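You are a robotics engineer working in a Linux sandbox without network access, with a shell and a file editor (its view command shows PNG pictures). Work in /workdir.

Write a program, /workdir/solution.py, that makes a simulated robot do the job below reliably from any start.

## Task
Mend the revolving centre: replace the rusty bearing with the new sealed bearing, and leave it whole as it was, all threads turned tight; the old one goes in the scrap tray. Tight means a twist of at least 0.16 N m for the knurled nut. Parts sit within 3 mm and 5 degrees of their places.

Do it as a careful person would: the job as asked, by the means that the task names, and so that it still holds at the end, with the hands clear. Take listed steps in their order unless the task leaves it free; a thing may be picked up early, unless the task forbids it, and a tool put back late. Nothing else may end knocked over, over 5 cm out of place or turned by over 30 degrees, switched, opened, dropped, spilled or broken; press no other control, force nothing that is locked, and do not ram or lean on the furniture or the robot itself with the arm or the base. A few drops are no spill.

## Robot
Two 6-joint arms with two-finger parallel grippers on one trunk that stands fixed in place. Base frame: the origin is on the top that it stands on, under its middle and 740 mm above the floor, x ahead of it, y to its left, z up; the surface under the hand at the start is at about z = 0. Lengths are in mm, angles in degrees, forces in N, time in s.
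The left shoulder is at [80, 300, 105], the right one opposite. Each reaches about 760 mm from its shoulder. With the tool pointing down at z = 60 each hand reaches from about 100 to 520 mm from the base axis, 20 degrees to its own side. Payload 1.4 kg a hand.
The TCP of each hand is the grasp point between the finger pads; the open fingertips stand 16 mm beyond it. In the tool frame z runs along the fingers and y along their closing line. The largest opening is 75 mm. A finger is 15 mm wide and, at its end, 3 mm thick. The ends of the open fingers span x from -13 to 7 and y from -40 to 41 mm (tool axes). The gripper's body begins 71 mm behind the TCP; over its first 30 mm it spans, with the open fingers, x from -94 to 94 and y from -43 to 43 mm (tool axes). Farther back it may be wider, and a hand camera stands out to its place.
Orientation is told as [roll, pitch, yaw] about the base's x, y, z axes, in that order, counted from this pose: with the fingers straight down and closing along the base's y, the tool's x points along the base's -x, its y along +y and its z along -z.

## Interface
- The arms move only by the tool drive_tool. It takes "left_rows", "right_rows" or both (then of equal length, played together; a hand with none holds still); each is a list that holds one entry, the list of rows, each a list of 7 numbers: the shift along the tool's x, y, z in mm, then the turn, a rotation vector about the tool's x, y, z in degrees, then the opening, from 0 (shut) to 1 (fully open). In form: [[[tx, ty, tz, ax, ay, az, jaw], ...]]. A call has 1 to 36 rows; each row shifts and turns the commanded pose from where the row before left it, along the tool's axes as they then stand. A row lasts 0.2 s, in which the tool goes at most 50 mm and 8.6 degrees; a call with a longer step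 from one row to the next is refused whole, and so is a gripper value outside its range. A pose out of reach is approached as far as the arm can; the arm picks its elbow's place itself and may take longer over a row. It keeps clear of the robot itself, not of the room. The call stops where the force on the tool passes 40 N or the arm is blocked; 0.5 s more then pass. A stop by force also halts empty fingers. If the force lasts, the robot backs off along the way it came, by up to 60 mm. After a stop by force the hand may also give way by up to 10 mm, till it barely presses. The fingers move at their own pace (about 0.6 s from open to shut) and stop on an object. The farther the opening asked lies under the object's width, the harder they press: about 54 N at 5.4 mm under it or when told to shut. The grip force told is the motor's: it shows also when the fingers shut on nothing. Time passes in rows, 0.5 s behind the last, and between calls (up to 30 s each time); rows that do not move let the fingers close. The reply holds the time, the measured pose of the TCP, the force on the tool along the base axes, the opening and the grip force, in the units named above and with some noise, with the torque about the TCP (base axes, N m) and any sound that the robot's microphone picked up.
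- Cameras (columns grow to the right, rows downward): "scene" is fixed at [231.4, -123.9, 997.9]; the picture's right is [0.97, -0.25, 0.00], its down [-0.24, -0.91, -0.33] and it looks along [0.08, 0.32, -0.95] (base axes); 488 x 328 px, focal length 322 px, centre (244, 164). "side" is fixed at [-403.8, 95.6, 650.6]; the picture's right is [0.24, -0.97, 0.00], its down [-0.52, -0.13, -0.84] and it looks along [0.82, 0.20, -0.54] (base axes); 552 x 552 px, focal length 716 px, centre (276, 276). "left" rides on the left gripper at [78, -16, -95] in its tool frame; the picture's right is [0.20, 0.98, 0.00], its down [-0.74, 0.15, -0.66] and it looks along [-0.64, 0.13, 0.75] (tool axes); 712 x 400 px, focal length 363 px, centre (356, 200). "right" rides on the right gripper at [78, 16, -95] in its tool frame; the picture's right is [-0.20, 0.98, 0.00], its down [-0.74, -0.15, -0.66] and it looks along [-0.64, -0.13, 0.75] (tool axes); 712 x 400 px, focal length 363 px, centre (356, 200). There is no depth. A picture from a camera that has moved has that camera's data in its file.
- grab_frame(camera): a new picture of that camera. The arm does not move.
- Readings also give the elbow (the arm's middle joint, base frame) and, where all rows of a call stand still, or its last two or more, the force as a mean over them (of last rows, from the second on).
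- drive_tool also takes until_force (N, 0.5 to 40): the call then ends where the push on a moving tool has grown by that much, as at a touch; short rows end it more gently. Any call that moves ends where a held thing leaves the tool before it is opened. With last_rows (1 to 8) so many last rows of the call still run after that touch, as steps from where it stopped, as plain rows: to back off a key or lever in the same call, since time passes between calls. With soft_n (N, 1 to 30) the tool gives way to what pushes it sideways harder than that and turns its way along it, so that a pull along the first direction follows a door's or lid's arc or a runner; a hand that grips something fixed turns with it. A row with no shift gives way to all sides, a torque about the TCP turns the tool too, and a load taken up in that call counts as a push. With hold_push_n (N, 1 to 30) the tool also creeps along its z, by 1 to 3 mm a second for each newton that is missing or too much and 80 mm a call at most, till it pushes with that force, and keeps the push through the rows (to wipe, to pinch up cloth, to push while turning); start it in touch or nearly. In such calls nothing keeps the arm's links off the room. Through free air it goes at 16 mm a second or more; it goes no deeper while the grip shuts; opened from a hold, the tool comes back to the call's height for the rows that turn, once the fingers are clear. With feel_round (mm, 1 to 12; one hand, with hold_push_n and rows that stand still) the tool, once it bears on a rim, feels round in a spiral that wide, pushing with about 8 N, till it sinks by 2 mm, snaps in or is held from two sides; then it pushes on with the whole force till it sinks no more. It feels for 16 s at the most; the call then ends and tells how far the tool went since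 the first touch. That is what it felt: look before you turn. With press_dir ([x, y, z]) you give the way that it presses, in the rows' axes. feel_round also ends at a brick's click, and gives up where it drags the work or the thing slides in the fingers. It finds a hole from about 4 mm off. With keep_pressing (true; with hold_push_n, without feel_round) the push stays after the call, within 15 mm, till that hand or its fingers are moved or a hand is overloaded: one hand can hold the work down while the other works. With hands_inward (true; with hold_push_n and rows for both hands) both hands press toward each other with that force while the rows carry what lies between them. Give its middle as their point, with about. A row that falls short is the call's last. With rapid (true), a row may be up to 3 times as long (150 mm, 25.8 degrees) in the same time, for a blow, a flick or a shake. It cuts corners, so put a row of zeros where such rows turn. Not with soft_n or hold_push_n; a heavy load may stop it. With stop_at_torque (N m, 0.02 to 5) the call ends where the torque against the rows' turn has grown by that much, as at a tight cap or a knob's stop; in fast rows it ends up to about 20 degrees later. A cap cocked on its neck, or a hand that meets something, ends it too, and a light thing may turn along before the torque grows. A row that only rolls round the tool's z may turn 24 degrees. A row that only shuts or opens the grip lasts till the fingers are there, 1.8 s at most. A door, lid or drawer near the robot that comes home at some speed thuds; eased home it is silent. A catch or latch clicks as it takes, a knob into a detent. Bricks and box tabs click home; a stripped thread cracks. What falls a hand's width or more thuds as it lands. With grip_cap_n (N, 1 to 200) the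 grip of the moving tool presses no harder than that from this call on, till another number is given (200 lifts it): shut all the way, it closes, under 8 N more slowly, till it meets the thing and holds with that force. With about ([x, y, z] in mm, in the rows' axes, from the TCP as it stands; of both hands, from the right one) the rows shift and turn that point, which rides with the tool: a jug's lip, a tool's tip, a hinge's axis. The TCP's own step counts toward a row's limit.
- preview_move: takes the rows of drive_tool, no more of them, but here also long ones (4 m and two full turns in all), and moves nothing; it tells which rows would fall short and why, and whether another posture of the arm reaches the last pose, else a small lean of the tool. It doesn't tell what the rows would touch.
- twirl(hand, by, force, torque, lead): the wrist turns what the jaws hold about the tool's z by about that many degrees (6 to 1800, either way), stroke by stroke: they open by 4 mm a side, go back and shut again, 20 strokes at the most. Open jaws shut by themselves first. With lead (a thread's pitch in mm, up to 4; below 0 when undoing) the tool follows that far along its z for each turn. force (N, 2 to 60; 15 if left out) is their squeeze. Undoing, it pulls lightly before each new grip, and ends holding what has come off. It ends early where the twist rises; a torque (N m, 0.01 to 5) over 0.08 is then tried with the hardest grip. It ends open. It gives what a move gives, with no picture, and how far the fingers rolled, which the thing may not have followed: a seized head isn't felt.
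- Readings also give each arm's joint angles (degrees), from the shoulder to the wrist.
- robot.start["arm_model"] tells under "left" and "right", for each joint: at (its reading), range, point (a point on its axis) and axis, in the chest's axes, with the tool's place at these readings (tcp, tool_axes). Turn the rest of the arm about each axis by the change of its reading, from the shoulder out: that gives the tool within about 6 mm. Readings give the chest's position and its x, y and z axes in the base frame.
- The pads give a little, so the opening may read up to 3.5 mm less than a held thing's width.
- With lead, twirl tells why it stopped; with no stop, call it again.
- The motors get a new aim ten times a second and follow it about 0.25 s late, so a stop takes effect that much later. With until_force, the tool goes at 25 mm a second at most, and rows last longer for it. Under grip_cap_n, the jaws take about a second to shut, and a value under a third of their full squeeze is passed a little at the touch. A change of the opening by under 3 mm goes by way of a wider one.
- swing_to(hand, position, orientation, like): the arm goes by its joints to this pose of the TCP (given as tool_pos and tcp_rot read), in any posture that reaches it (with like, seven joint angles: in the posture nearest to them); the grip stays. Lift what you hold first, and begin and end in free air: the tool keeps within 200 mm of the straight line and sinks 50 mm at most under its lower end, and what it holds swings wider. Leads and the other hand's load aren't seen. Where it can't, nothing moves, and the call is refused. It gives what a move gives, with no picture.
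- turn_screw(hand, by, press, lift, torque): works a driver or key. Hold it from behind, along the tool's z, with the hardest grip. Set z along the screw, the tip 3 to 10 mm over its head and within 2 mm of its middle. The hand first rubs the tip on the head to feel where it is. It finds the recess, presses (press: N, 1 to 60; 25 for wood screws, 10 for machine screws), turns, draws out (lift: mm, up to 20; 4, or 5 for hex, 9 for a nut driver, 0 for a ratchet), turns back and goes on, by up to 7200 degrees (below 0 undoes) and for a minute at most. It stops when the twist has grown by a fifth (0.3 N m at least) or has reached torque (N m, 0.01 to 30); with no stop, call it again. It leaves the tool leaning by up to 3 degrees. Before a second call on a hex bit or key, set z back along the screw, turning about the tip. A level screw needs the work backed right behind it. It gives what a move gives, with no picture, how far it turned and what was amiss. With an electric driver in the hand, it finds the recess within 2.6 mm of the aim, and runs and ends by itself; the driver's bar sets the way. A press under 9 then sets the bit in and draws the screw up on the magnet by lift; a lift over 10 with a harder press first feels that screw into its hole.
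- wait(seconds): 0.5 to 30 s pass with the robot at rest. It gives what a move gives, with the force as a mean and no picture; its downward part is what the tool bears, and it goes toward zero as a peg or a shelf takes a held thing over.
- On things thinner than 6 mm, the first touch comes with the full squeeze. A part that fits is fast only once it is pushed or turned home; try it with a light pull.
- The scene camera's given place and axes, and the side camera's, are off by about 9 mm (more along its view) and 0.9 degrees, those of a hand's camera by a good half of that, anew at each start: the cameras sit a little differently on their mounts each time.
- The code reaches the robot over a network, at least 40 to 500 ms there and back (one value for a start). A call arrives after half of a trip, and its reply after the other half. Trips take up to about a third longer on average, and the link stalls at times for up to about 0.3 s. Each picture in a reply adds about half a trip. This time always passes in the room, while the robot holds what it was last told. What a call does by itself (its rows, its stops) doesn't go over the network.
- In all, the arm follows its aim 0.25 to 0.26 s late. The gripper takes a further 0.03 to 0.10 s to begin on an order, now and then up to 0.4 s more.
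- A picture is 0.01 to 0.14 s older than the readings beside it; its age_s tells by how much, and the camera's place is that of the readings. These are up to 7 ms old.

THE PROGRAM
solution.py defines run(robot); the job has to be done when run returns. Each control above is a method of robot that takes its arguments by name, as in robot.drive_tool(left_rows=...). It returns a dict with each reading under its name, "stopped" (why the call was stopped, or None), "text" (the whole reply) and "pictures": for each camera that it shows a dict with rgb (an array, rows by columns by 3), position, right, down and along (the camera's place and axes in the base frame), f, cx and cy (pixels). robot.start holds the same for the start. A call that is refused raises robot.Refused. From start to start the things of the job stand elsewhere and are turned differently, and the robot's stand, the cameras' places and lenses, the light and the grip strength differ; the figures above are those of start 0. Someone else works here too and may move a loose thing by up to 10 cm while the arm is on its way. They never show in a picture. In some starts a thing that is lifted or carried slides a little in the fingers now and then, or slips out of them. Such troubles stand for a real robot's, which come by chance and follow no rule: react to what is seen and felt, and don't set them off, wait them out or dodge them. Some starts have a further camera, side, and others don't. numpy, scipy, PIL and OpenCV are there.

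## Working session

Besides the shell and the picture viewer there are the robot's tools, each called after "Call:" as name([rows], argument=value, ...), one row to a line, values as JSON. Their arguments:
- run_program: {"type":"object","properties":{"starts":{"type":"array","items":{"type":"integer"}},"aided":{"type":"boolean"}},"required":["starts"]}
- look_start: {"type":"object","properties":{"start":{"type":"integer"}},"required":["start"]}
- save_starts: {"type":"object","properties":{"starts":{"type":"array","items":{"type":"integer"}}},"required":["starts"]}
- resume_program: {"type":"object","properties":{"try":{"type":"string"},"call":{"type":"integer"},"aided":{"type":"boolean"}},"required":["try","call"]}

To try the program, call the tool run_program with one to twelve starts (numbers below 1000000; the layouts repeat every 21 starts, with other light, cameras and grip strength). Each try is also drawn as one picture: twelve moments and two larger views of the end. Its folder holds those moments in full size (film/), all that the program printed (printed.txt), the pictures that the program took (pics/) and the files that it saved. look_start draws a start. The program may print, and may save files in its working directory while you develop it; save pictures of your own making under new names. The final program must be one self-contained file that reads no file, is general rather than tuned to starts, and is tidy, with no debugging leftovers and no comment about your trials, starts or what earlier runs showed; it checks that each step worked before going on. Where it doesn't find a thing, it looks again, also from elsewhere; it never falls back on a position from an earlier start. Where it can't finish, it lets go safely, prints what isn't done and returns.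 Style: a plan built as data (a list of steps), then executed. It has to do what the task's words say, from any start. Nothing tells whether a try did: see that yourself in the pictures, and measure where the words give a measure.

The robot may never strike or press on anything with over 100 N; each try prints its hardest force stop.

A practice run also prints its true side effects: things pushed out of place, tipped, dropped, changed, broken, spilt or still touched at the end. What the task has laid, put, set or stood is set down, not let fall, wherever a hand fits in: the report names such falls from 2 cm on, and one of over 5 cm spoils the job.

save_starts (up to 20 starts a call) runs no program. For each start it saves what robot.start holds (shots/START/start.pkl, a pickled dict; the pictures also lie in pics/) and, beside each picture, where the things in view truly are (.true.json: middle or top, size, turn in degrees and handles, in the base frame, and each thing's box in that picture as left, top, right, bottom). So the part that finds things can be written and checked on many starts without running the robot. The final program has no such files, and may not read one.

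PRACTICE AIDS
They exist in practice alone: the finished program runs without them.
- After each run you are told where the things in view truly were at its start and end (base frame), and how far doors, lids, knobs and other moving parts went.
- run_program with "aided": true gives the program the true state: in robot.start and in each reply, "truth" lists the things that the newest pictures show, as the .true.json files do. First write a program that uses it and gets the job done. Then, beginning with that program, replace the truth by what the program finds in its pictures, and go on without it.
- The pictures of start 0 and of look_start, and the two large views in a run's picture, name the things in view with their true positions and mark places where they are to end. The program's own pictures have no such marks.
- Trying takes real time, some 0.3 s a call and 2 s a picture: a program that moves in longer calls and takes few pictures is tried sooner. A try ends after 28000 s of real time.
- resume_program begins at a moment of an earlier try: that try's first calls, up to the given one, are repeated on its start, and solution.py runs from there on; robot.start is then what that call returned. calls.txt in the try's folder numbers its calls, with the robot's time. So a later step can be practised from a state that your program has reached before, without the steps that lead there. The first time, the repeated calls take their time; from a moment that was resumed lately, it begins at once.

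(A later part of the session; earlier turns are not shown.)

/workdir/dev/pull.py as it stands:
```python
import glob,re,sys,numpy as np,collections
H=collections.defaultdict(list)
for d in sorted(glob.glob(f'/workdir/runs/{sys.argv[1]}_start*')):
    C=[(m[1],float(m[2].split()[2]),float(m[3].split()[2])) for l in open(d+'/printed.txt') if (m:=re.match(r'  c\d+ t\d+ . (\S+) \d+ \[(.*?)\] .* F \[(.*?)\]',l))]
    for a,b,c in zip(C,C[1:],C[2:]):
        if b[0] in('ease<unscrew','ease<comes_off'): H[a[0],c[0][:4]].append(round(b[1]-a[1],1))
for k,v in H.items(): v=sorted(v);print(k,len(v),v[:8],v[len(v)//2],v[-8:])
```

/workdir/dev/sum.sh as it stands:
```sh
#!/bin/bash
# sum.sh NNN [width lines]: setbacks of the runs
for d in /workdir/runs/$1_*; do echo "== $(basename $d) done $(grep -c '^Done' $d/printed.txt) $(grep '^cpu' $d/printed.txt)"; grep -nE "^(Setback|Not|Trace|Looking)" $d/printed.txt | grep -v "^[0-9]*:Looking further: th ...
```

```bash
cd /workdir && cat src/c_vision.py src/c_wmap.py
```

```text
# ------------------------------------------------------------------ vision

class Fit:
    """A shape fitted to a picture: its pose in the camera's frame and how well it fits."""

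    def __init__(self, guess, placed, information, matched, seen):
        self.guess, self.pose, self.information = guess, placed, information
        self.score = matched / (seen + 10)


class View:
    """One picture, with the means to fit shapes to it.

    A fit varies a guess whose entries are standard normal beforehand; the
    function `place` turns the guess into the shape's pose in the camera's frame.
    """
    DIRECTIONS = 16
    RAY_STEPS = np.r_[0.8, 1.5:40:1.5, 40:150:3]

    def __init__(self, picture):
        self.rgb = np.asarray(picture["rgb"], np.float32)
        self.size = np.array(self.rgb.shape[1::-1])
        self.focal, self.centre = picture["f"], np.array([picture["cx"], picture["cy"]]) - 0.5
        axes = np.column_stack([picture["right"], picture["down"], picture["along"]])
        self.pose = pose(picture["position"], Rotation.from_matrix(axes).as_matrix())
        level = np.median(self.rgb[: len(self.rgb) // 2, :, 1]) + 4
        image = cv2.GaussianBlur(110 * np.sqrt((self.rgb + 4) / level), (0, 0), 0.7)
        self.slopes = [cv2.Scharr(image, -1, *order, scale=1 / 32) for order in ((1, 0), (0, 1))]
        self.blockers = []
        self.responses = {}

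    def pixels(self, points):
        """The pixels of points given in the camera's frame."""
        return self.focal * points[..., :2] / np.maximum(points[..., 2:], 1) + self.centre

    def project(self, points):
        return self.pixels(carry(inv(self.pose), points))

    def on_level(self, pixels, z):
        """Where the rays through the pixels meet the height z."""
        flat = (np.asarray(pixels, float) - self.centre) / self.focal
        rays = flat @ self.pose[:3, :2].T + self.pose[:3, 2]
        return self.pose[:3, 3] + rays * (z - self.pose[2, 3]) / np.minimum(rays[..., 2:], -1e-3)

    def within(self, pixels, border=2):
        return ((pixels >= border) & (pixels <= self.size - 1 - border)).all(axis=-1)

    def visible(self, shape, placed, blockers=()):
        """The shape's edges that neither it nor a blocker hides, thinned out where they crowd."""
        eye = inv(placed)[:3, 3]
        edges = shape.edges(eye)
        rays = eye - edges[:, :3]
        rays /= norm(rays, axis=1, keepdims=True)
        path = edges[:, None, :3] + rays[:, None] * self.RAY_STEPS[:, None]
        hidden = shape.holds(path, -0.05)
        for blocker, where in blockers:
            hidden |= blocker.holds(carry(inv(where) @ placed, path), 1.0)
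        shown = ~hidden.any(axis=1)
        crowding = (rays[shown] @ rays[shown].T > np.cos(1.5 / norm(eye))).sum(axis=1)
        return edges[shown][np.arange(len(crowding)) % crowding == 0]

    def blocked(self):
        """Which pixels show a blocker."""
        columns, rows = np.meshgrid(*(np.arange(2, size, 5) for size in self.size))
        rays = np.dstack([(np.dstack([columns, rows]) - self.centre) / self.focal, np.ones(rows.shape)])
        points = rays[:, :, None] * np.arange(40, 170, 3)[:, None]
        mask = np.zeros(rows.shape, np.uint8)
        for blocker, where in self.blockers:
            mask |= blocker.holds(carry(inv(where), points), 3.0).any(axis=-1)
        return cv2.resize(mask, self.rgb.shape[1::-1]) > 0

    def redness(self, part, where):
        """The logarithm of red over blue on a part at that pose."""
        pixels = self.project(carry(where, circle(0.7 * part.radius, 0.7 * part.height)[:, :3]))
        columns, rows = pixels.clip(0, self.size - 1).astype(int).T
        return np.median(np.log(self.rgb[rows, columns] + 8) @ (1, 0, -1))

    def drawn(self, edges, placed):
        """The pixels of the edges and their inward normals."""
        pixels = self.pixels(carry(placed, edges[:, :3]))
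        along = self.pixels(carry(placed, edges[:, :3] + 0.1 * edges[:, 3:6])) - pixels
        return pixels, along[:, ::-1] * (1, -1) / (norm(along, axis=1, keepdims=True) + 1e-9)

    @staticmethod
    def strength(across, along, tones):
        """How much the colour slopes across and along an edge speak for it."""
        plain = norm(across, axis=-1) - norm(along, axis=-1)
        toned = (across * tones).sum(axis=-1) - np.abs((along * tones).sum(axis=-1))
        return np.maximum(np.where(tones.any(axis=-1), toned, plain), 0)

    def nearest_edges(self, pixels, normals, tones, reach):
        """The offset of the picture's edge along each normal, and its strength."""
        steps = np.arange(-reach - 0.5, reach + 0.6, 0.5)
        where = (pixels[:, None] + normals[:, None] * steps[:, None]).astype(np.float32)
        dx, dy = (cv2.remap(slope, where, None, cv2.INTER_CUBIC) for slope in self.slopes)
        nx, ny, tones = normals[:, :1, None], normals[:, 1:, None], TONES[tones.astype(int), None]
        across = dx * nx + dy * ny
        profile = self.strength(across, 0 * across, tones)
        before, here, after = profile[:, :-2], profile[:, 1:-1], profile[:, 2:]
        strength = self.strength(across, dx * ny - dy * nx, tones)[:, 1:-1]
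        strength = strength * ((here >= before) & (here > after))
        offsets = steps[1:-1] + 0.25 * (before - after) / np.minimum(before - 2 * here + after, -1e-6)
        merit = strength / (strength + 4) * np.exp(-(steps[1:-1] / reach) ** 2)
        best = np.arange(len(pixels)), merit.argmax(axis=1)
        return np.clip(offsets[best], -reach, reach), strength[best]

    def response(self, tone, direction):
        """A padded map of how well each pixel suits an edge of that tone and direction."""
        if (tone, direction) not in self.responses:
            angle = 2 * np.pi * direction / self.DIRECTIONS
            cos, sin, (dx, dy) = float(np.cos(angle)), float(np.sin(angle)), self.slopes
            strength = self.strength(dx * cos + dy * sin, dx * sin - dy * cos, np.float32(TONES[tone]))
            response = cv2.GaussianBlur(strength / (strength + 3), (0, 0), 1.0)
            self.responses[tone, direction] = response
        return self.responses[tone, direction]

    def slide(self, edges, placed, reach):
        """The best shift of the drawn edges within reach pixels, and its merit."""
        pixels, normals = self.drawn(edges, placed)
        directions = np.round(heading(normals.T) / 360 * self.DIRECTIONS).astype(int) % self.DIRECTIONS
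        total = np.zeros((2 * reach + 1, 2 * reach + 1), np.float32)
        corners = np.round(pixels).astype(int) - reach
        lows, highs = np.maximum(corners, 0), np.minimum(corners + len(total), self.size)
        for (x, y), (x0, y0), (x1, y1), tone, direction in zip(
                corners.tolist(), lows.tolist(), highs.tolist(), edges[:, 6], directions):
            if x1 > x0 and y1 > y0:
                total[y0 - y:y1 - y, x0 - x:x1 - x] += self.response(int(tone), direction)[y0:y1, x0:x1]
        _, merit, _, best = cv2.minMaxLoc(total)
        return np.array(best) - reach, merit / max(len(edges), 1)

    def motion(self, points, place, guess):
        """How the points' pixels change with each entry of the guess."""
        here = self.pixels(carry(place(guess), points))
        return np.stack([(self.pixels(carry(place(guess + step), points)) - here) / 1e-3
                         for step in 1e-3 * np.eye(len(guess))], axis=-1)

    def refine(self, shape, place, guess, reaches=(5, 4, 3, 2, 2, 1.5, 1.5)):
        """Pull the shape's edges onto the picture's."""
        unit = np.eye(len(guess))
        for reach in reaches:
            edges = self.visible(shape, place(guess), self.blockers)
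            edges = edges[self.within(self.drawn(edges, place(guess))[0])]
            if len(edges) < 12:
                return Fit(guess, place(guess), 0 * unit, 0, 0)
            pixels, normals = self.drawn(edges, place(guess))
            offsets, strength = self.nearest_edges(pixels, normals, edges[:, 6], reach)
            slope = np.einsum("ni,nik->nk", normals, self.motion(edges[:, :3], place, guess))
            trust, step = strength ** 2 / (strength ** 2 + 9), np.zeros(len(guess))
            for scale in (reach, reach / 2, reach / 3, reach / 4):
                weights = 2 * trust / (1 + ((offsets - slope @ step) / scale) ** 2)
                information = slope.T @ (weights[:, None] * slope)
                step = np.linalg.solve(information + unit, slope.T @ (weights * offsets) - guess)
            guess = guess + step
        matched = (np.abs(offsets - slope @ step) < 0.8) & (strength > 1.2)
        return Fit(guess, place(guess), information, matched.sum(), len(edges))

    def find(self, shape, place, guesses, reach, kept=4):
        """Slide the shape over the picture from each guess, and refine the most promising."""
        trials = []
        for guess in guesses:
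            edges = self.visible(shape, place(guess))
            shift, merit = self.slide(edges, place(guess), reach)
            trials.append((merit, guess, edges[::3, :3], shift))
        fits = [self.refine(shape, place, guesses[0])]
        for _, guess, points, shift in sorted(trials, key=lambda trial: -trial[0])[:kept]:
            goal = self.pixels(carry(place(guess), points)) + shift
            for _ in range(3):
                slope = self.motion(points, place, guess).reshape(-1, len(guess)) / 4
                miss = (goal - self.pixels(carry(place(guess), points))).ravel() / 4
                guess = guess + np.linalg.solve(slope.T @ slope + np.eye(len(guess)), slope.T @ miss - guess)
            fits.append(self.refine(shape, place, guess))
        return max(fits, key=lambda fit: fit.score - 0.003 * fit.guess @ fit.guess)


def scattered(count, spread):
    """Guesses to search from: the expected one, then others with that spread."""
    guesses = np.random.default_rng(0).normal(size=(count, len(spread))) * spread
    guesses[0] = 0
    return guesses


def tumbles(where):
    """Rotations about a pose's x and y that give it each tilt and heading in which a part may come to lie."""
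    rotations = []
    for slant, yaw in product((0, 25, 52, 90, 126, 180), range(0, 360, 15)):
        step = where[:3, :3].T @ turn(yaw * UP) @ turn((0, slant, 0))
        rotations.append(tilt(step) * toward(heading(step[:, 2]) + 90)[:2])
    return np.unique(np.round(rotations), axis=0)


class Overview:
    """A picture sorted by colour and laid out over the table, to tell roughly where things are."""
    CELL = 3.0
    GRID = np.stack(np.meshgrid(np.arange(-60, 800, CELL), np.arange(-780, 780, CELL), indexing="ij"), axis=-1)
    # The height at which each thing shows, its inner and outer radius, where table follows, and its colours.
    LOOKS = {FOOT: (35, 0, 36, 68, "dark"), SEALED: (16, 12, 20, 27, "steel"), RUSTY: (12, 10, 19, 29, "rust"),
             NUT: (12, 0, 11, 20, "thing", "glossy"), CONE: (26, 0, 23, 38, "thing", "glossy")}

    def __init__(self, view):
        self.view = view
        red, green, blue = np.moveaxis(np.log(cv2.GaussianBlur(view.rgb, (0, 0), 0.6) + 8), -1, 0)
        teal, bluish, light = green - red, blue - green, (red + green + blue) / 3
        bare = (teal > 0.6 * np.percentile(teal, 90)) & (np.abs(bluish) < 0.35)
        if not bare.any():
            bare = ~bare
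        teal_share = teal / max(np.median(teal[bare]), 0.1)
        bluish, light = bluish - np.median(bluish[bare]), light - np.median(light[bare])
        orange, seal = ramp(teal, -0.3, -0.5), ramp(bluish, 0.1, 0.25) * ramp(light, -0.5, -0.2)
        table = ramp(teal_share, 0.35, 0.65) * (1 - seal) * ramp(light, -1.1, -0.7)
        other, shade = (1 - table) * (1 - orange), ramp(light, -0.15, -0.4)
        self.colours = {"table": table, "thing": 1 - table, "orange": orange, "rust": ramp(teal, -0.05, -0.25),
                        "dark": np.maximum(other * ramp(light, 0.5, 0.2), shade),
                        "glossy": np.maximum(1 - table, shade),
                        "steel": other * ramp(light, -0.6, -0.25), "bright": other * ramp(light, -0.1, 0.25)}
        blocked = view.blocked()
        for colour in self.colours.values():
            colour[blocked] = 0

    def at(self, colour, points):
        """How much of that colour shows at the points; one half outside the picture."""
        pixels = self.view.project(points).astype(np.float32)
        return cv2.remap(self.colours[colour], pixels, None, cv2.INTER_LINEAR, borderValue=0.5)

    def layer(self, colour, z):
        points = np.dstack([self.GRID, np.full(self.GRID.shape[:2], z)])
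        return self.at(colour, points), self.view.within(self.view.project(points), 0)

    def ring_mean(self, layer, inner, outer):
        span = np.arange(-int(outer / self.CELL), int(outer / self.CELL) + 1) * self.CELL
        radius = np.hypot(span[:, None], span)
        ring = np.float32((radius >= inner) & (radius <= outer))
        return cv2.filter2D(layer, -1, ring / ring.sum())

    def spots(self, thing, count):
        """The places whose colours suit the thing best, each with its merit."""
        z, inner, outer, clear, *colours = self.LOOKS[thing]
        table, shown = self.layer("table", z)
        merit = shown * np.max([self.ring_mean(own, inner, outer) * self.ring_mean(table * (1 - own), clear, clear + 10)
                                for own, _ in (self.layer(colour, z) for colour in colours)], axis=0)
        for _ in range(count):
            best = np.unravel_index(merit.argmax(), merit.shape)
            if merit[best] > 0.2:
                yield float(merit[best]), self.GRID[best]
            merit[norm(self.GRID - self.GRID[best], axis=-1) < 1.3 * clear] = 0

    def on_table(self, fit):
        """The fitted pose, moved along the line of sight onto the table."""
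        where = self.view.pose @ fit.pose
        return pose(self.view.on_level(self.view.project(where[:3, 3]), 0), where[:3, :3])

    def candidates(self, thing, shape, yaws=(0,), count=16):
        """The poses at which the thing may stand, each with its merit, the best first."""
        found, guesses = [], np.outer(yaws, (0, 0, 0, 1 / 180))
        for merit, spot in self.spots(thing, count):
            def place(guess):
                return inv(self.view.pose) @ standing(*(*spot, 0, 0) + guess * (30, 30, 8, 180))

            reach = 0.7 * self.LOOKS[thing][3] * self.view.focal / max(place(guesses[0])[2, 3], 150)
            fit = self.view.find(shape, place, guesses, int(reach), kept=2)
            found.append((max(fit.score, merit - 0.5) * merit ** 0.5, self.on_table(fit)))
        return sorted(found, key=lambda candidate: -candidate[0])

    def bare(self, where):
        """Whether nothing but table shows round the place."""
        things, shown = self.layer("thing", 8)
        return (things * shown)[norm(self.GRID - where[:2, 3], axis=-1) < 48].mean() < 0.04

    def tray(self):
        """The likeliest pose of the tray, with its merit."""
        (orange, _), (table, _) = self.layer("orange", 15), self.layer("table", 15)
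        span = np.arange(-36, 37) * self.CELL
        cells = np.stack(np.meshgrid(span, span, indexing="ij"), axis=-1)
        trials = []
        for yaw in range(0, 180, 6):
            inside = ramp((np.abs(cells @ turn((0, 0, yaw))[:2, :2]) - TRAY.HALF).max(axis=-1), 14, -6)
            _, merit, _, (column, row) = cv2.minMaxLoc(cv2.filter2D(orange - table, -1, inside / inside.sum()))
            trials.append((merit, *self.GRID[row, column], 0, yaw))
        merit, *best = max(trials)
        return merit, standing(*best)

    def leaflet(self):
        """The likeliest pose of the leaflet, whose sheet faces the robot, with its merit."""
        cells = self.GRID[::7, ::7].reshape(-1, 2)
        rim = LEAFLET.SIDES[::2, :3]
        middle = rim.mean(axis=0)
        trials = []
        for yaw in range(-180, 1, 6):
            inner, outer = (np.c_[cells, np.zeros(len(cells))][:, None]
                            + carry(standing(0, 0, 0, yaw), middle + scale * (rim - middle)) for scale in (0.9, 1.12))
            merit = (self.at("bright", inner) * (1 + self.at("table", outer) - self.at("bright", outer))
                     - self.at("table", inner)).mean(axis=1)
            trials.append((merit.max(), *cells[merit.argmax()], yaw))
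        _, x, y, yaw = max(trials)
        fit = self.view.find(
            LEAFLET, lambda guess: inv(self.view.pose) @ standing(*(x, y, 0, yaw) + guess * (20, 20, 15, 4)),
            scattered(30, (0, 0, 1, 1)), 12)
        return fit.score, self.on_table(fit)
```

Call:
run_program(starts=[124,125,126,127,128,129,130,131,132,133,134,135], aided=true)

```text
start 124: the program ran to its end; ended at 1212 s after 467 calls; force stops 0; side effects: none; picture: runs/033_start124/film.png
truly, at the start (base frame, mm): sealed bearing middle [305.0, 129.0, 8.0], turned 71.0 degrees; cone head middle [265.0, 300.0, 79.0], turned -90.0 degrees; knurled nut middle [265.0, 300.0, 108.0], turned -90.0 degrees; scrap top [141.0, 539.0, 4.0], turned -96.0 degrees; leaflet middle [536.0, 321.0, 133.0], turned -90.0 degrees; scrap tray middle [141.0, 539.0, 15.0], turned -96.0 degrees
truly, at the end (base frame, mm): sealed bearing middle [265.0, 300.0, 66.0], turned 107.0 degrees; cone head middle [265.0, 300.0, 79.0], turned -89.0 degrees; knurled nut middle [265.0, 300.0, 108.0], turned 42.0 degrees; rusty bearing middle [148.0, 538.0, 12.0], turned -21.0 degrees; scrap top [141.0, 539.0, 4.0], turned -96.0 degrees; scrap tray middle [141.0, 539.0, 15.0], turned -96.0 degrees

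start 125: the program ran to its end; ended at 1450 s after 561 calls; force stops 0; side effects: none; picture: runs/033_start125/film.png
truly, at the start (base frame, mm): sealed bearing middle [325.0, 122.0, 8.0], turned 45.0 degrees; cone head middle [265.0, 200.0, 79.0], turned -90.0 degrees; knurled nut middle [265.0, 200.0, 108.0], turned -90.0 degrees; scrap top [242.0, 386.0, 4.0], turned -83.0 degrees; leaflet middle [528.0, 224.0, 133.0], turned -89.0 degrees; scrap tray middle [242.0, 386.0, 15.0], turned -83.0 degrees
truly, at the end (base frame, mm): sealed bearing middle [265.0, 200.0, 66.0], turned 31.0 degrees; cone head middle [265.0, 200.0, 79.0], turned -7.0 degrees; knurled nut middle [265.0, 200.0, 108.0], turned 68.0 degrees; rusty bearing middle [238.0, 397.0, 12.0], turned -35.0 degrees; scrap top [238.0, 391.0, 4.0], turned -83.0 degrees; scrap tray middle [238.0, 391.0, 15.0], turned -83.0 degrees

start 126: the program ran to its end; ended at 1068 s after 480 calls; force stops 0; side effects: none; picture: runs/033_start126/film.png
truly, at the start (base frame, mm): sealed bearing middle [240.0, 224.0, 8.0], turned 142.0 degrees; cone head middle [293.0, 131.0, 79.0], turned -135.0 degrees; knurled nut middle [293.0, 131.0, 108.0], turned -135.0 degrees; scrap top [401.0, 318.0, 4.0], turned -132.0 degrees; scrap tray middle [401.0, 318.0, 15.0], turned -132.0 degrees; leaflet middle [518.0, 10.0, 133.0], turned -147.0 degrees
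truly, at the end (base frame, mm): sealed bearing middle [293.0, 131.0, 66.0], turned 30.0 degrees; cone head middle [294.0, 131.0, 79.0], turned -133.0 degrees; knurled nut middle [293.0, 131.0, 108.0], turned 17.0 degrees; rusty bearing middle [411.0, 319.0, 12.0], turned -95.0 degrees; scrap top [401.0, 318.0, 4.0], turned -132.0 degrees; scrap tray middle [401.0, 318.0, 15.0], turned -132.0 degrees

start 127: the program ran to its end; ended at 7352 s after 812 calls; force stops 0; side effects: none; picture: runs/033_start127/film.png
truly, at the start (base frame, mm): sealed bearing middle [229.0, 244.0, 8.0], turned 72.0 degrees; cone head middle [364.0, 202.0, 79.0], turned -135.0 degrees; knurled nut middle [364.0, 202.0, 108.0], turned -135.0 degrees; scrap top [460.0, 441.0, 4.0], turned -143.0 degrees; scrap tray middle [460.0, 441.0, 15.0], turned -143.0 degrees; leaflet middle [609.0, 56.0, 133.0], turned -148.0 degrees
truly, at the end (base frame, mm): sealed bearing middle [229.0, 244.0, 8.0], turned 72.0 degrees; cone head middle [348.0, 192.0, 102.0], turned -122.0 degrees; knurled nut middle [299.0, 331.0, 8.0], turned -4.0 degrees; rusty bearing middle [364.0, 202.0, 66.0], turned -137.0 degrees; scrap top [460.0, 441.0, 4.0], turned -143.0 degrees; scrap tray middle [460.0, 441.0, 15.0], turned -143.0 degrees

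start 128: the program ran to its end; ended at 1266 s after 513 calls; force stops 0; side effects: none; picture: runs/033_start128/film.png
truly, at the start (base frame, mm): sealed bearing middle [345.0, 157.0, 8.0], turned 10.0 degrees; cone head middle [265.0, 250.0, 79.0], turned -90.0 degrees; knurled nut middle [265.0, 250.0, 108.0], turned -90.0 degrees; scrap top [332.0, 455.0, 4.0], turned -96.0 degrees; leaflet middle [566.0, 237.0, 133.0], turned -98.0 degrees; scrap tray middle [332.0, 455.0, 15.0], turned -96.0 degrees
truly, at the end (base frame, mm): sealed bearing middle [265.0, 250.0, 66.0], turned 12.0 degrees; cone head middle [265.0, 250.0, 79.0], turned -79.0 degrees; knurled nut middle [265.0, 250.0, 108.0], turned 56.0 degrees; rusty bearing middle [345.0, 456.0, 12.0], turned -48.0 degrees; scrap top [334.0, 453.0, 4.0], turned -96.0 degrees; scrap tray middle [334.0, 453.0, 15.0], turned -96.0 degrees

start 129: the program ran to its end; ended at 1281 s after 562 calls; force stops 0; side effects: none; picture: runs/033_start129/film.png
truly, at the start (base frame, mm): sealed bearing middle [123.0, -179.0, 8.0], turned 45.0 degrees; cone head middle [265.0, 50.0, 79.0], turned -90.0 degrees; knurled nut middle [265.0, 50.0, 108.0], turned -90.0 degrees; scrap top [261.0, 283.0, 4.0], turned -59.0 degrees; scrap tray middle [261.0, 283.0, 15.0], turned -59.0 degrees; leaflet middle [515.0, -34.0, 133.0], turned -100.0 degrees
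truly, at the end (base frame, mm): sealed bearing middle [265.0, 50.0, 66.0], turned -113.0 degrees; cone head middle [265.0, 50.0, 79.0], turned -91.0 degrees; knurled nut middle [265.0, 50.0, 108.0], turned 64.0 degrees; rusty bearing middle [265.0, 288.0, 12.0], turned -44.0 degrees; scrap top [261.0, 283.0, 4.0], turned -59.0 degrees; scrap tray middle [261.0, 283.0, 15.0], turned -59.0 degrees

start 130: the program ran to its end; ended at 1207 s after 507 calls; force stops 0; side effects: none; picture: runs/033_start130/film.png
truly, at the start (base frame, mm): sealed bearing middle [215.0, 98.0, 8.0], turned 103.0 degrees; cone head middle [265.0, 250.0, 79.0], turned -90.0 degrees; knurled nut middle [265.0, 250.0, 108.0], turned -90.0 degrees; scrap top [188.0, 511.0, 4.0], turned -115.0 degrees; leaflet middle [521.0, 117.0, 133.0], turned -84.0 degrees; scrap tray middle [188.0, 511.0, 15.0], turned -115.0 degrees
truly, at the end (base frame, mm): sealed bearing middle [265.0, 250.0, 66.0], turned 90.0 degrees; cone head middle [265.0, 250.0, 79.0], turned -143.0 degrees; knurled nut middle [265.0, 250.0, 108.0], turned 58.0 degrees; rusty bearing middle [191.0, 516.0, 12.0], turned -21.0 degrees; scrap top [187.0, 511.0, 4.0], turned -114.0 degrees; scrap tray middle [187.0, 511.0, 15.0], turned -114.0 degrees

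start 131: the program ran to its end; ended at 1320 s after 547 calls; force stops 0; side effects: none; picture: runs/033_start131/film.png
truly, at the start (base frame, mm): sealed bearing middle [256.0, 93.0, 8.0], turned 35.0 degrees; cone head middle [265.0, 200.0, 79.0], turned -90.0 degrees; knurled nut middle [265.0, 200.0, 108.0], turned -90.0 degrees; scrap top [292.0, 488.0, 4.0], turned -102.0 degrees; scrap tray middle [292.0, 488.0, 15.0], turned -102.0 degrees; leaflet middle [528.0, 126.0, 133.0], turned -72.0 degrees
truly, at the end (base frame, mm): sealed bearing middle [265.0, 200.0, 66.0], turned 65.0 degrees; cone head middle [265.0, 200.0, 79.0], turned -91.0 degrees; knurled nut middle [265.0, 200.0, 108.0], turned 48.0 degrees; rusty bearing middle [297.0, 489.0, 12.0], turned -26.0 degrees; scrap top [292.0, 488.0, 4.0], turned -102.0 degrees; scrap tray middle [292.0, 488.0, 15.0], turned -102.0 degrees

start 132: the program ran to its end; ended at 1147 s after 491 calls; force stops 0; side effects: none; picture: runs/033_start132/film.png
truly, at the start (base frame, mm): sealed bearing middle [286.0, 70.0, 8.0], turned -163.0 degrees; cone head middle [265.0, 300.0, 79.0], turned -90.0 degrees; knurled nut middle [265.0, 300.0, 108.0], turned -90.0 degrees; scrap top [276.0, 518.0, 4.0], turned -91.0 degrees; leaflet middle [560.0, 281.0, 133.0], turned -76.0 degrees; scrap tray middle [276.0, 518.0, 15.0], turned -91.0 degrees
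truly, at the end (base frame, mm): sealed bearing middle [265.0, 300.0, 66.0], turned -116.0 degrees; cone head middle [265.0, 300.0, 79.0], turned -85.0 degrees; knurled nut middle [265.0, 300.0, 108.0], turned 57.0 degrees; rusty bearing middle [278.0, 523.0, 12.0], turned -44.0 degrees; scrap top [276.0, 518.0, 4.0], turned -91.0 degrees; scrap tray middle [276.0, 518.0, 15.0], turned -91.0 degrees

start 133: the program ran to its end; ended at 1273 s after 522 calls; force stops 0; side effects: none; picture: runs/033_start133/film.png
truly, at the start (base frame, mm): sealed bearing middle [244.0, 167.0, 8.0], turned 41.0 degrees; cone head middle [364.0, 202.0, 79.0], turned -135.0 degrees; knurled nut middle [364.0, 202.0, 108.0], turned -135.0 degrees; scrap top [506.0, 325.0, 4.0], turned -122.0 degrees; scrap tray middle [506.0, 325.0, 15.0], turned -122.0 degrees; leaflet middle [622.0, 69.0, 133.0], turned -145.0 degrees
truly, at the end (base frame, mm): sealed bearing middle [364.0, 202.0, 66.0], turned 89.0 degrees; cone head middle [364.0, 202.0, 79.0], turned -131.0 degrees; knurled nut middle [364.0, 202.0, 108.0], turned 15.0 degrees; rusty bearing middle [513.0, 324.0, 12.0], turned -113.0 degrees; scrap top [506.0, 325.0, 4.0], turned -122.0 degrees

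start 134: the program ran to its end; ended at 1092 s after 479 calls; force stops 0; side effects: none; picture: runs/033_start134/film.png
truly, at the start (base frame, mm): sealed bearing middle [87.0, 52.0, 8.0], turned -157.0 degrees; cone head middle [265.0, 250.0, 79.0], turned -90.0 degrees; knurled nut middle [265.0, 250.0, 108.0], turned -90.0 degrees; scrap top [151.0, 469.0, 4.0], turned -78.0 degrees; leaflet middle [553.0, 243.0, 133.0], turned -87.0 degrees; scrap tray middle [151.0, 469.0, 15.0], turned -78.0 degrees
truly, at the end (base frame, mm): sealed bearing middle [265.0, 250.0, 66.0], turned -157.0 degrees; cone head middle [265.0, 250.0, 79.0], turned -90.0 degrees; knurled nut middle [265.0, 250.0, 108.0], turned 51.0 degrees; rusty bearing middle [157.0, 474.0, 12.0], turned -14.0 degrees; scrap top [151.0, 469.0, 4.0], turned -78.0 degrees; scrap tray middle [151.0, 469.0, 15.0], turned -78.0 degrees

start 135: the program ran to its end; ended at 1167 s after 515 calls; force stops 0; side effects: none; picture: runs/033_start135/film.png
truly, at the start (base frame, mm): sealed bearing middle [124.0, 56.0, 8.0], turned 125.0 degrees; cone head middle [215.0, 300.0, 79.0], turned -90.0 degrees; knurled nut middle [215.0, 300.0, 108.0], turned -90.0 degrees; scrap top [201.0, 588.0, 4.0], turned -80.0 degrees; leaflet middle [449.0, 311.0, 133.0], turned -92.0 degrees; scrap tray middle [201.0, 588.0, 15.0], turned -80.0 degrees
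truly, at the end (base frame, mm): sealed bearing middle [215.0, 300.0, 66.0], turned -160.0 degrees; cone head middle [215.0, 300.0, 79.0], turned -12.0 degrees; knurled nut middle [215.0, 300.0, 108.0], turned -73.0 degrees; rusty bearing middle [206.0, 591.0, 12.0], turned -26.0 degrees; scrap top [201.0, 588.0, 4.0], turned -80.0 degrees; scrap tray middle [201.0, 588.0, 15.0], turned -80.0 degrees; leaflet middle [449.0, 311.0, 133.0], turned -92.0 degrees; red tape gun middle [189.0, -906.0, 29.0], turned 10.0 degrees
```

```bash
cd /workdir && dev/sum.sh 033 110 12; python3 dev/pull.py 033; cat dev/l.sh
```

```text
== 033_start124 done 10 cpu 132 views 76
== 033_start125 done 10 cpu 181 views 101
2 213: lift the cone he: the held thing left the tool; the commanded pose is now the measured one.
== 033_start126 done 10 cpu 142 views 77
== 033_start127 done 3 cpu 9757 views 195
1 221: lift the cone he: the held thing left the tool; the commanded pose is now the measured one.
2 243:Looking further: the place can't be looked at.
1 434: lift the cone he: the part isn't found.
1 447:Looking further: the place can't be looked at.
1 602: lift the cone he: the part isn't found.
1 615:Looking further: the place can't be looked at.
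1 784: lift the cone he: the part isn't found.
1 797:Looking further: the place can't be looked at.
1 973: lift the cone he: the part isn't found.
4 986:Looking further: the place can't be looked at.
1 1161: lift the cone he: the part isn't found.
1 1164:Not done: lift the cone head off and lay it aside; put the rusty bearing in the scrap tray; fit the seale
== 033_start128 done 10 cpu 148 views 87
1 358: put the cone hea: the part isn't where it was.
1 479: put the nut on i: the part catches on the spindle.
== 033_start129 done 10 cpu 179 views 85
== 033_start130 done 10 cpu 141 views 79
== 033_start131 done 10 cpu 196 views 92
1 419: put the nut on i: the held thing left the tool; the commanded pose is now the measured one.
== 033_start132 done 10 cpu 140 views 81
1 355: put the cone hea: the held thing left the tool; the commanded pose is now the measured one.
== 033_start133 done 10 cpu 169 views 83
1 229: lift the cone he: the held thing left the tool; the commanded pose is now the measured one.
== 033_start134 done 10 cpu 141 views 78
== 033_start135 done 10 cpu 148 views 83
1 469: put the nut on i: the part catches on the spindle.
('swing<unscrew', 'open') 16 [0.2, 0.2, 0.3, 0.3, 0.4, 0.4, 0.5, 0.5] 0.5 [0.5, 0.5, 0.6, 0.6, 0.6, 0.6, 0.7, 0.7]
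('swing<unscrew', 'ease') 12 [7.5, 7.6, 7.9, 8.1, 8.1, 8.1, 8.9, 8.9] 8.9 [8.1, 8.1, 8.9, 8.9, 10.8, 10.8, 11.6, 12.4]
('swing<mount', 'open') 11 [0.4, 0.4, 0.5, 0.6, 0.6, 0.7, 0.7, 0.7] 0.7 [0.6, 0.6, 0.7, 0.7, 0.7, 0.8, 0.9, 1.1]
#!/bin/bash
# l.sh RUN from to : compact log lines
sed -n "$2,$3p" /workdir/runs/$1/printed.txt | sed -E 's/ +/ /g; s/\[ /[/g; s/ Tz [-0-9.]+//; s/ t[0-9]+//; s/hand out of reach, approached as far as the arm can//; s/ lean .*//' | cut -c1-${4:-190}
```

View /workdir/runs/033_start127/film.png

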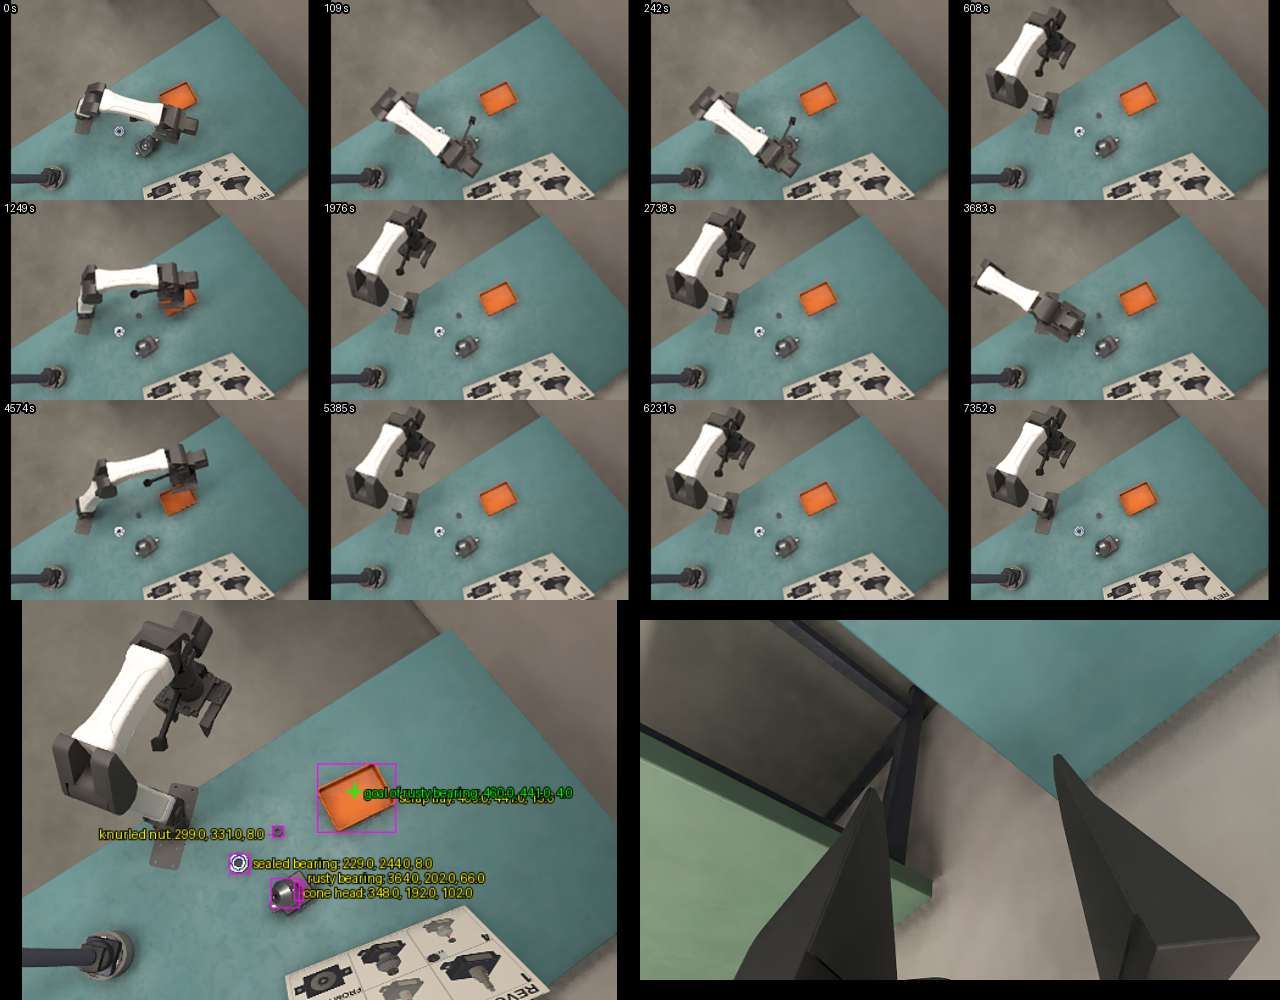

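```bash
cd /workdir && dev/l.sh 033_start127 205 262 200; ls runs/033_start127 | head; cat dev/ov.py | head -40
```

```text
 fit#40 v25 sight FOOT+SPINDLE+RUSTY 0.80 g [-0.2 -0.1 0.5 1. -2.3 0. ] 
 sight [361.3 202.5 0. ]@51 grasp at [343.2 211. 139.3]
 fit#41 v25 sight_on_spindle CONE 0.82 g [0. -0.1 0. 0. 0. ] 
 c138 l travel<pick_up 5 [360.5 203.2 156.2] [-2.2 -1.5 -17.5] F [-3.1 0.4 -2.5] w 74.7 0.0 
 c139 l settle<close_on 18 [361.4 202.3 115.7] [-2.2 -0.3 -17.8] F [-0.2 0.3 0.5] w 74.7 0.0 
 fit#42 v26 sight FOOT+SPINDLE+RUSTY 0.77 g [-0.3 0. -0.2 0.3 -0.8 0. ] 
 sight [362. 200.9 0. ]@51 grasp at [361.5 202.2 98.4]
 fit#43 v26 sight_on_spindle CONE 0.80 g [0.1 -0.2 -0. 0. 0. ] 
 c141 l settle<close_on 18 [362.5 200.6 77.2] [-1.9 0. -18.1] F [-2. -0.1 -0.4] w 74.7 0.1 
 fit#44 v27 sight FOOT+SPINDLE+RUSTY 0.80 g [-0.2 0.2 0.1 -0.3 -0.2 0. ] 
 sight [361.5 200.6 0. ]@51 grasp at [362.5 200.6 59.7]
 fit#45 v27 sight_on_spindle CONE 0.76 g [0.1 -0.1 0. 0. 0. ] 
 c143 l shut<close_on 4 [362.7 200.7 77.3] [-1.9 0. -18.1] F [-2. 0.5 1.3] w 54.7 14.4 
 c144 l ease<pick_up 32 [363.8 199.5 143.7] [-2. -0.3 -18.2] F [-4. 0.8 -6.3] w 54.4 15.7 
 free_spot [225. 135. 0.]@0
 c145 l travel<look_at 9 [311.5 190.3 148.4] [-1.2 0.3 -24.2] F [-0.5 1.1 -0.9] w 42.5 0.1 {'stopped': 'stopped in row 6 (left hand): the held thing left the tool; the commanded pose is now the measur
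Setback in 'lift the cone head off and lay it aside': stopped in row 6 (left hand): the held thing left the tool; the commanded pose is now the measured one.
 c146 l open<recover 3 [314.6 190.4 149.2] [-1.2 0. -24. ] F [-3.3 0.4 -1.6] w 21.7 0.1 
 c147 l open<recover 3 [314.8 190.4 149.3] [-1.2 -0.1 -23.9] F [-2.3 0.5 0.6] w 62.1 0.1 
 TRUE cone head [348.0, 192.0, 102.0] 44 -122.0
 best_stance (-113.51 0)
 c149 l travel<look_at 6 [275.9 209.1 150.8] [-1.3 0.7 -23.7] F [3.1 -1.5 1.7] w 74.8 0.0 
 TRUE rusty bearing [364.0, 202.0, 66.0] 0 -137.0
 fit#46 v28 sight CONE 0.34 g [-0. -0. 0.2 0.2 -0.1 0.4 -0.3] 
 sight None grasp at [275.8 209.3 134.1]
Looking further: the part isn't where it was.
 c151 l travel<look_at 6 [345.5 207.3 151.8] [-1.3 -0.5 -18.6] F [-4. 1.3 -2.6] w 74.8 0.2 
 fit#47 v29 sight FOOT+SPINDLE+RUSTY 0.66 g [-0.5 0.2 0.1 0.6 1.2 0.1] 
 sight [362.8 203.1 0. ]@52 grasp at [345.7 207.4 134.9]
 fit#48 v29 sight_on_spindle CONE 0.23 g [-1.8 0.2 0.1 -0.9 2.2] 
Looking further: the part isn't where it was.
 c153 l travel<withdraw 26 [96.3 490.8 150.3] [-1.1 0.6 80.2] F [1. -2.9 -2.9] w 74.8 0.1 
 candidates v30 CONE ((0.59 [225.6 244.3 0. ]@129) (0.50 [800.9 778.6 0. ]@-0) (0.34 [400. 236.9 0. ]@-18))
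 best_stance None
 c155 l travel<withdraw 5 [96.6 492.5 151.3] [-1.1 0.3 80.2] F [-0.7 -3.1 -0.3] w 74.8 0.0 
 best_stance None
 c156 r travel<withdraw 5 [94.3 -496.6 153.7] [-0.2 0.1 -80. ] F [-0.9 -1.2 -0.9] w 74.9 0.0 
 best_stance None
Looking further: the place can't be looked at.
 best_stance None
 c157 l travel<withdraw 5 [97.2 494.9 152.2] [-1.1 0. 80.2] F [-0.5 -1.1 -0.2] w 74.8 0.1 
 best_stance None
 c158 r travel<withdraw 5 [94.4 -496.6 153.7] [-0.2 0. -79.9] F [-0.8 -0.4 -0.6] w 74.9 0.0 
 best_stance None
 c159 l travel<look_at 24 [358.4 247.4 152.9] [-2.2 -0.5 -9.5] F [-4.2 1.1 -2.7] w 74.8 0.0 
 fit#49 v31 sight CONE 0.39 g [0.1 -0.1 0. -1.4 -1.8 0.1 0. ] 
 sight None grasp at [358.6 247.2 135.8]
Looking further: the part isn't where it was.
 candidates v32 CONE ((0.43 [444.8 194.4 0. ]@-58) (0.30 [359.6 195.8 0. ]@-22) (0.29 [222.1 244.5 0. ]@-86))
 best_stance (-55.35 0)
 c164 l travel<look_at 6 [398.4 209.4 153.9] [-2.3 -4. -14.5] F [-4.6 1.6 -3. ] w 74.8 0.1 
 fit#50 v33 sight CONE 0.33 g [0.3 0.4 -0.4 3.2 -2.5 -0.6 -0.4] 
 sight None grasp at [399.7 208.9 136.7]
Looking further: the part isn't where it was.
 c166 l travel<look_at 22 [106.6 178.7 154. ] [-1.9 -3.5 -69. ] F [0.8 -1.2 1.9] w 74.8 0.0 
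 candidates v34 CONE ((0.23 [200.8 261.2 -0. ]@15) (0.20 [338.7 231.6 0. ]@3) (0.19 [399.9 228.9 0. ]@19))
 best_stance None
 c172 l travel<withdraw 28 [96. 491.2 150.1] [-1. 0.4 80.2] F [0.1 -3.9 -2.7] w 74.8 0.0 
calls.txt
film
film.png
fits.pkl
pics
printed.txt
solution.py
v
# ov.py run fit# ... : overlays of logged fits;  vN = whole picture
from lib import *
def unpack(p): return Fingers(p[1]) if p[0]=='F' else Stack(*[(unpack(a),z) for a,z in p[1]]) if p[0]=='S' else globals()[p[1]]
def fits(run): return pickle.load(open(f'/workdir/runs/{run}/fits.pkl','rb'))
def image(run,n):
    f=f'/workdir/runs/{run}/v/{n}.png'
    return cv2.imread(f)
def view(run,f):
    v=View({**f['pic'],'rgb':image(run,f['n'])[...,::-1]});v.pose=f['cam'];v.blockers=[(unpack(a),T) for a,T in f['blockers']];return v
if __name__=='__main__':
    ims=[]
    for a in sys.argv[1:]:
        if 'start' in a: run=a;L=fits(run)
        elif a[0]=='v': im=image(run,a[1:]);ims.append(zoom(im,0,0,*im.shape[1::-1],min(520/im.shape[1],460/im.shape[0]),.8,0))
        else: f=L[int(a)];ims.append(overlay(view(run,f),[(unpack(f['shape']),f['pose'])],label=f"{run} #{a} {f['name']} {f['score']:.2f}"))
    mont(ims,min(3,len(ims)),'/workdir/v/m.png')
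```

```bash
cd /workdir/dev && python3 ov.py 033_start127 v28 v29 v31 v33 v32 48 && cat fake.py && cat model.py; nproc
```

```text
from ov import *
def job_of(s):
    class R:
        start=start(s%21);Refused=KeyError
        def preview_move(**k): return {'text':''}
    return Job(R)
def job_at(run,i):
    f=fits(run)[i];j=job_of(int(run.split('start')[1]));a=j.arm=j.arms[f['side']=='right'];a.mount=f['mount'];S=f['side']
    a.reply={S+'_tool_pos':f['read'][:3,3],S+'_tcp_rot':Rotation.from_matrix(f['read'][:3,:3]@FINGERS_DOWN).as_euler('xyz',degrees=True),S+'_joint angles':f['joints']}
    return j,view(run,f),f
def show(T,p=None): return None if T is None else (carry(T,(p.height/2 if p else 0)*UP).round(1),round(tilt(T)))
MODEL={'left': {'at': [0.56, 25.35, 0.0, 73.59, 81.55, 89.33, 0.8], 'range': [[-148.0, 173.0], [-88.0, 118.0], [0.0, 0.0], [2.0, 175.0], [-88.0, 88.0], [2.0, 178.0], [-118.0, 118.0]], 'point': [[60.0, 300.0, -40.9], [80.0, 299.8, 0.0], [80.0, 299.8, 0.0], [193.0, 298.7, 238.6], [444.4, 296.2, 259.8], [483.2, 295.8, 185.5], [443.4, 295.8, 150.5]], 'axis': [[0.0, 0.0, -1.0], [0.0098, 1.0, 0.0], [0.0, 0.0, 0.0], [0.0098, 1.0, 0.0], [0.0098, 1.0, 0.0], [0.9999, -0.0098, -0.0086], [0.0088, 0.0116, 0.9999]], 'slides': [False, False, False, False, False, False, False], 'tcp': [398.3, 294.1, 19.9], 'tool_axes': [[-1.0, -0.0041, 0.0088], [-0.0042, 0.9999, -0.0116], [-0.0088, -0.0116, -0.9999]]}, 'right': {'at': [0.46, 25.18, 0.0, 75.33, 80.06, 89.41, 0.79], 'range': [[-148.0, 173.0], [-88.0, 118.0], [0.0, 0.0], [2.0, 175.0], [-88.0, 88.0], [2.0, 178.0], [-118.0, 118.0]], 'point': [[60.0, -300.0, -40.9], [80.0, -299.8, 0.0], [80.0, -299.8, 0.0], [192.3, -298.9, 239.0], [444.1, -296.9, 253.3], [482.9, -296.6, 178.9], [443.1, -296.5, 144.0]], 'axis': [[0.0, 0.0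, 1.0], [-0.0081, 1.0, 0.0], [0.0, 0.0, 0.0], [-0.0081, 1.0, 0.0], [-0.0081, 1.0, 0.0], [-0.9999, -0.0081, 0.0098], [-0.0098, 0.0102, -0.9999]], 'slides': [False, False, False, False, False, False, False], 'tcp': [397.8, -294.9, 13.5], 'tool_axes': [[-0.9999, 0.0057, 0.0099], [0.0058, 0.9999, 0.0102], [-0.0098, 0.0102, -0.9999]]}}
2
```

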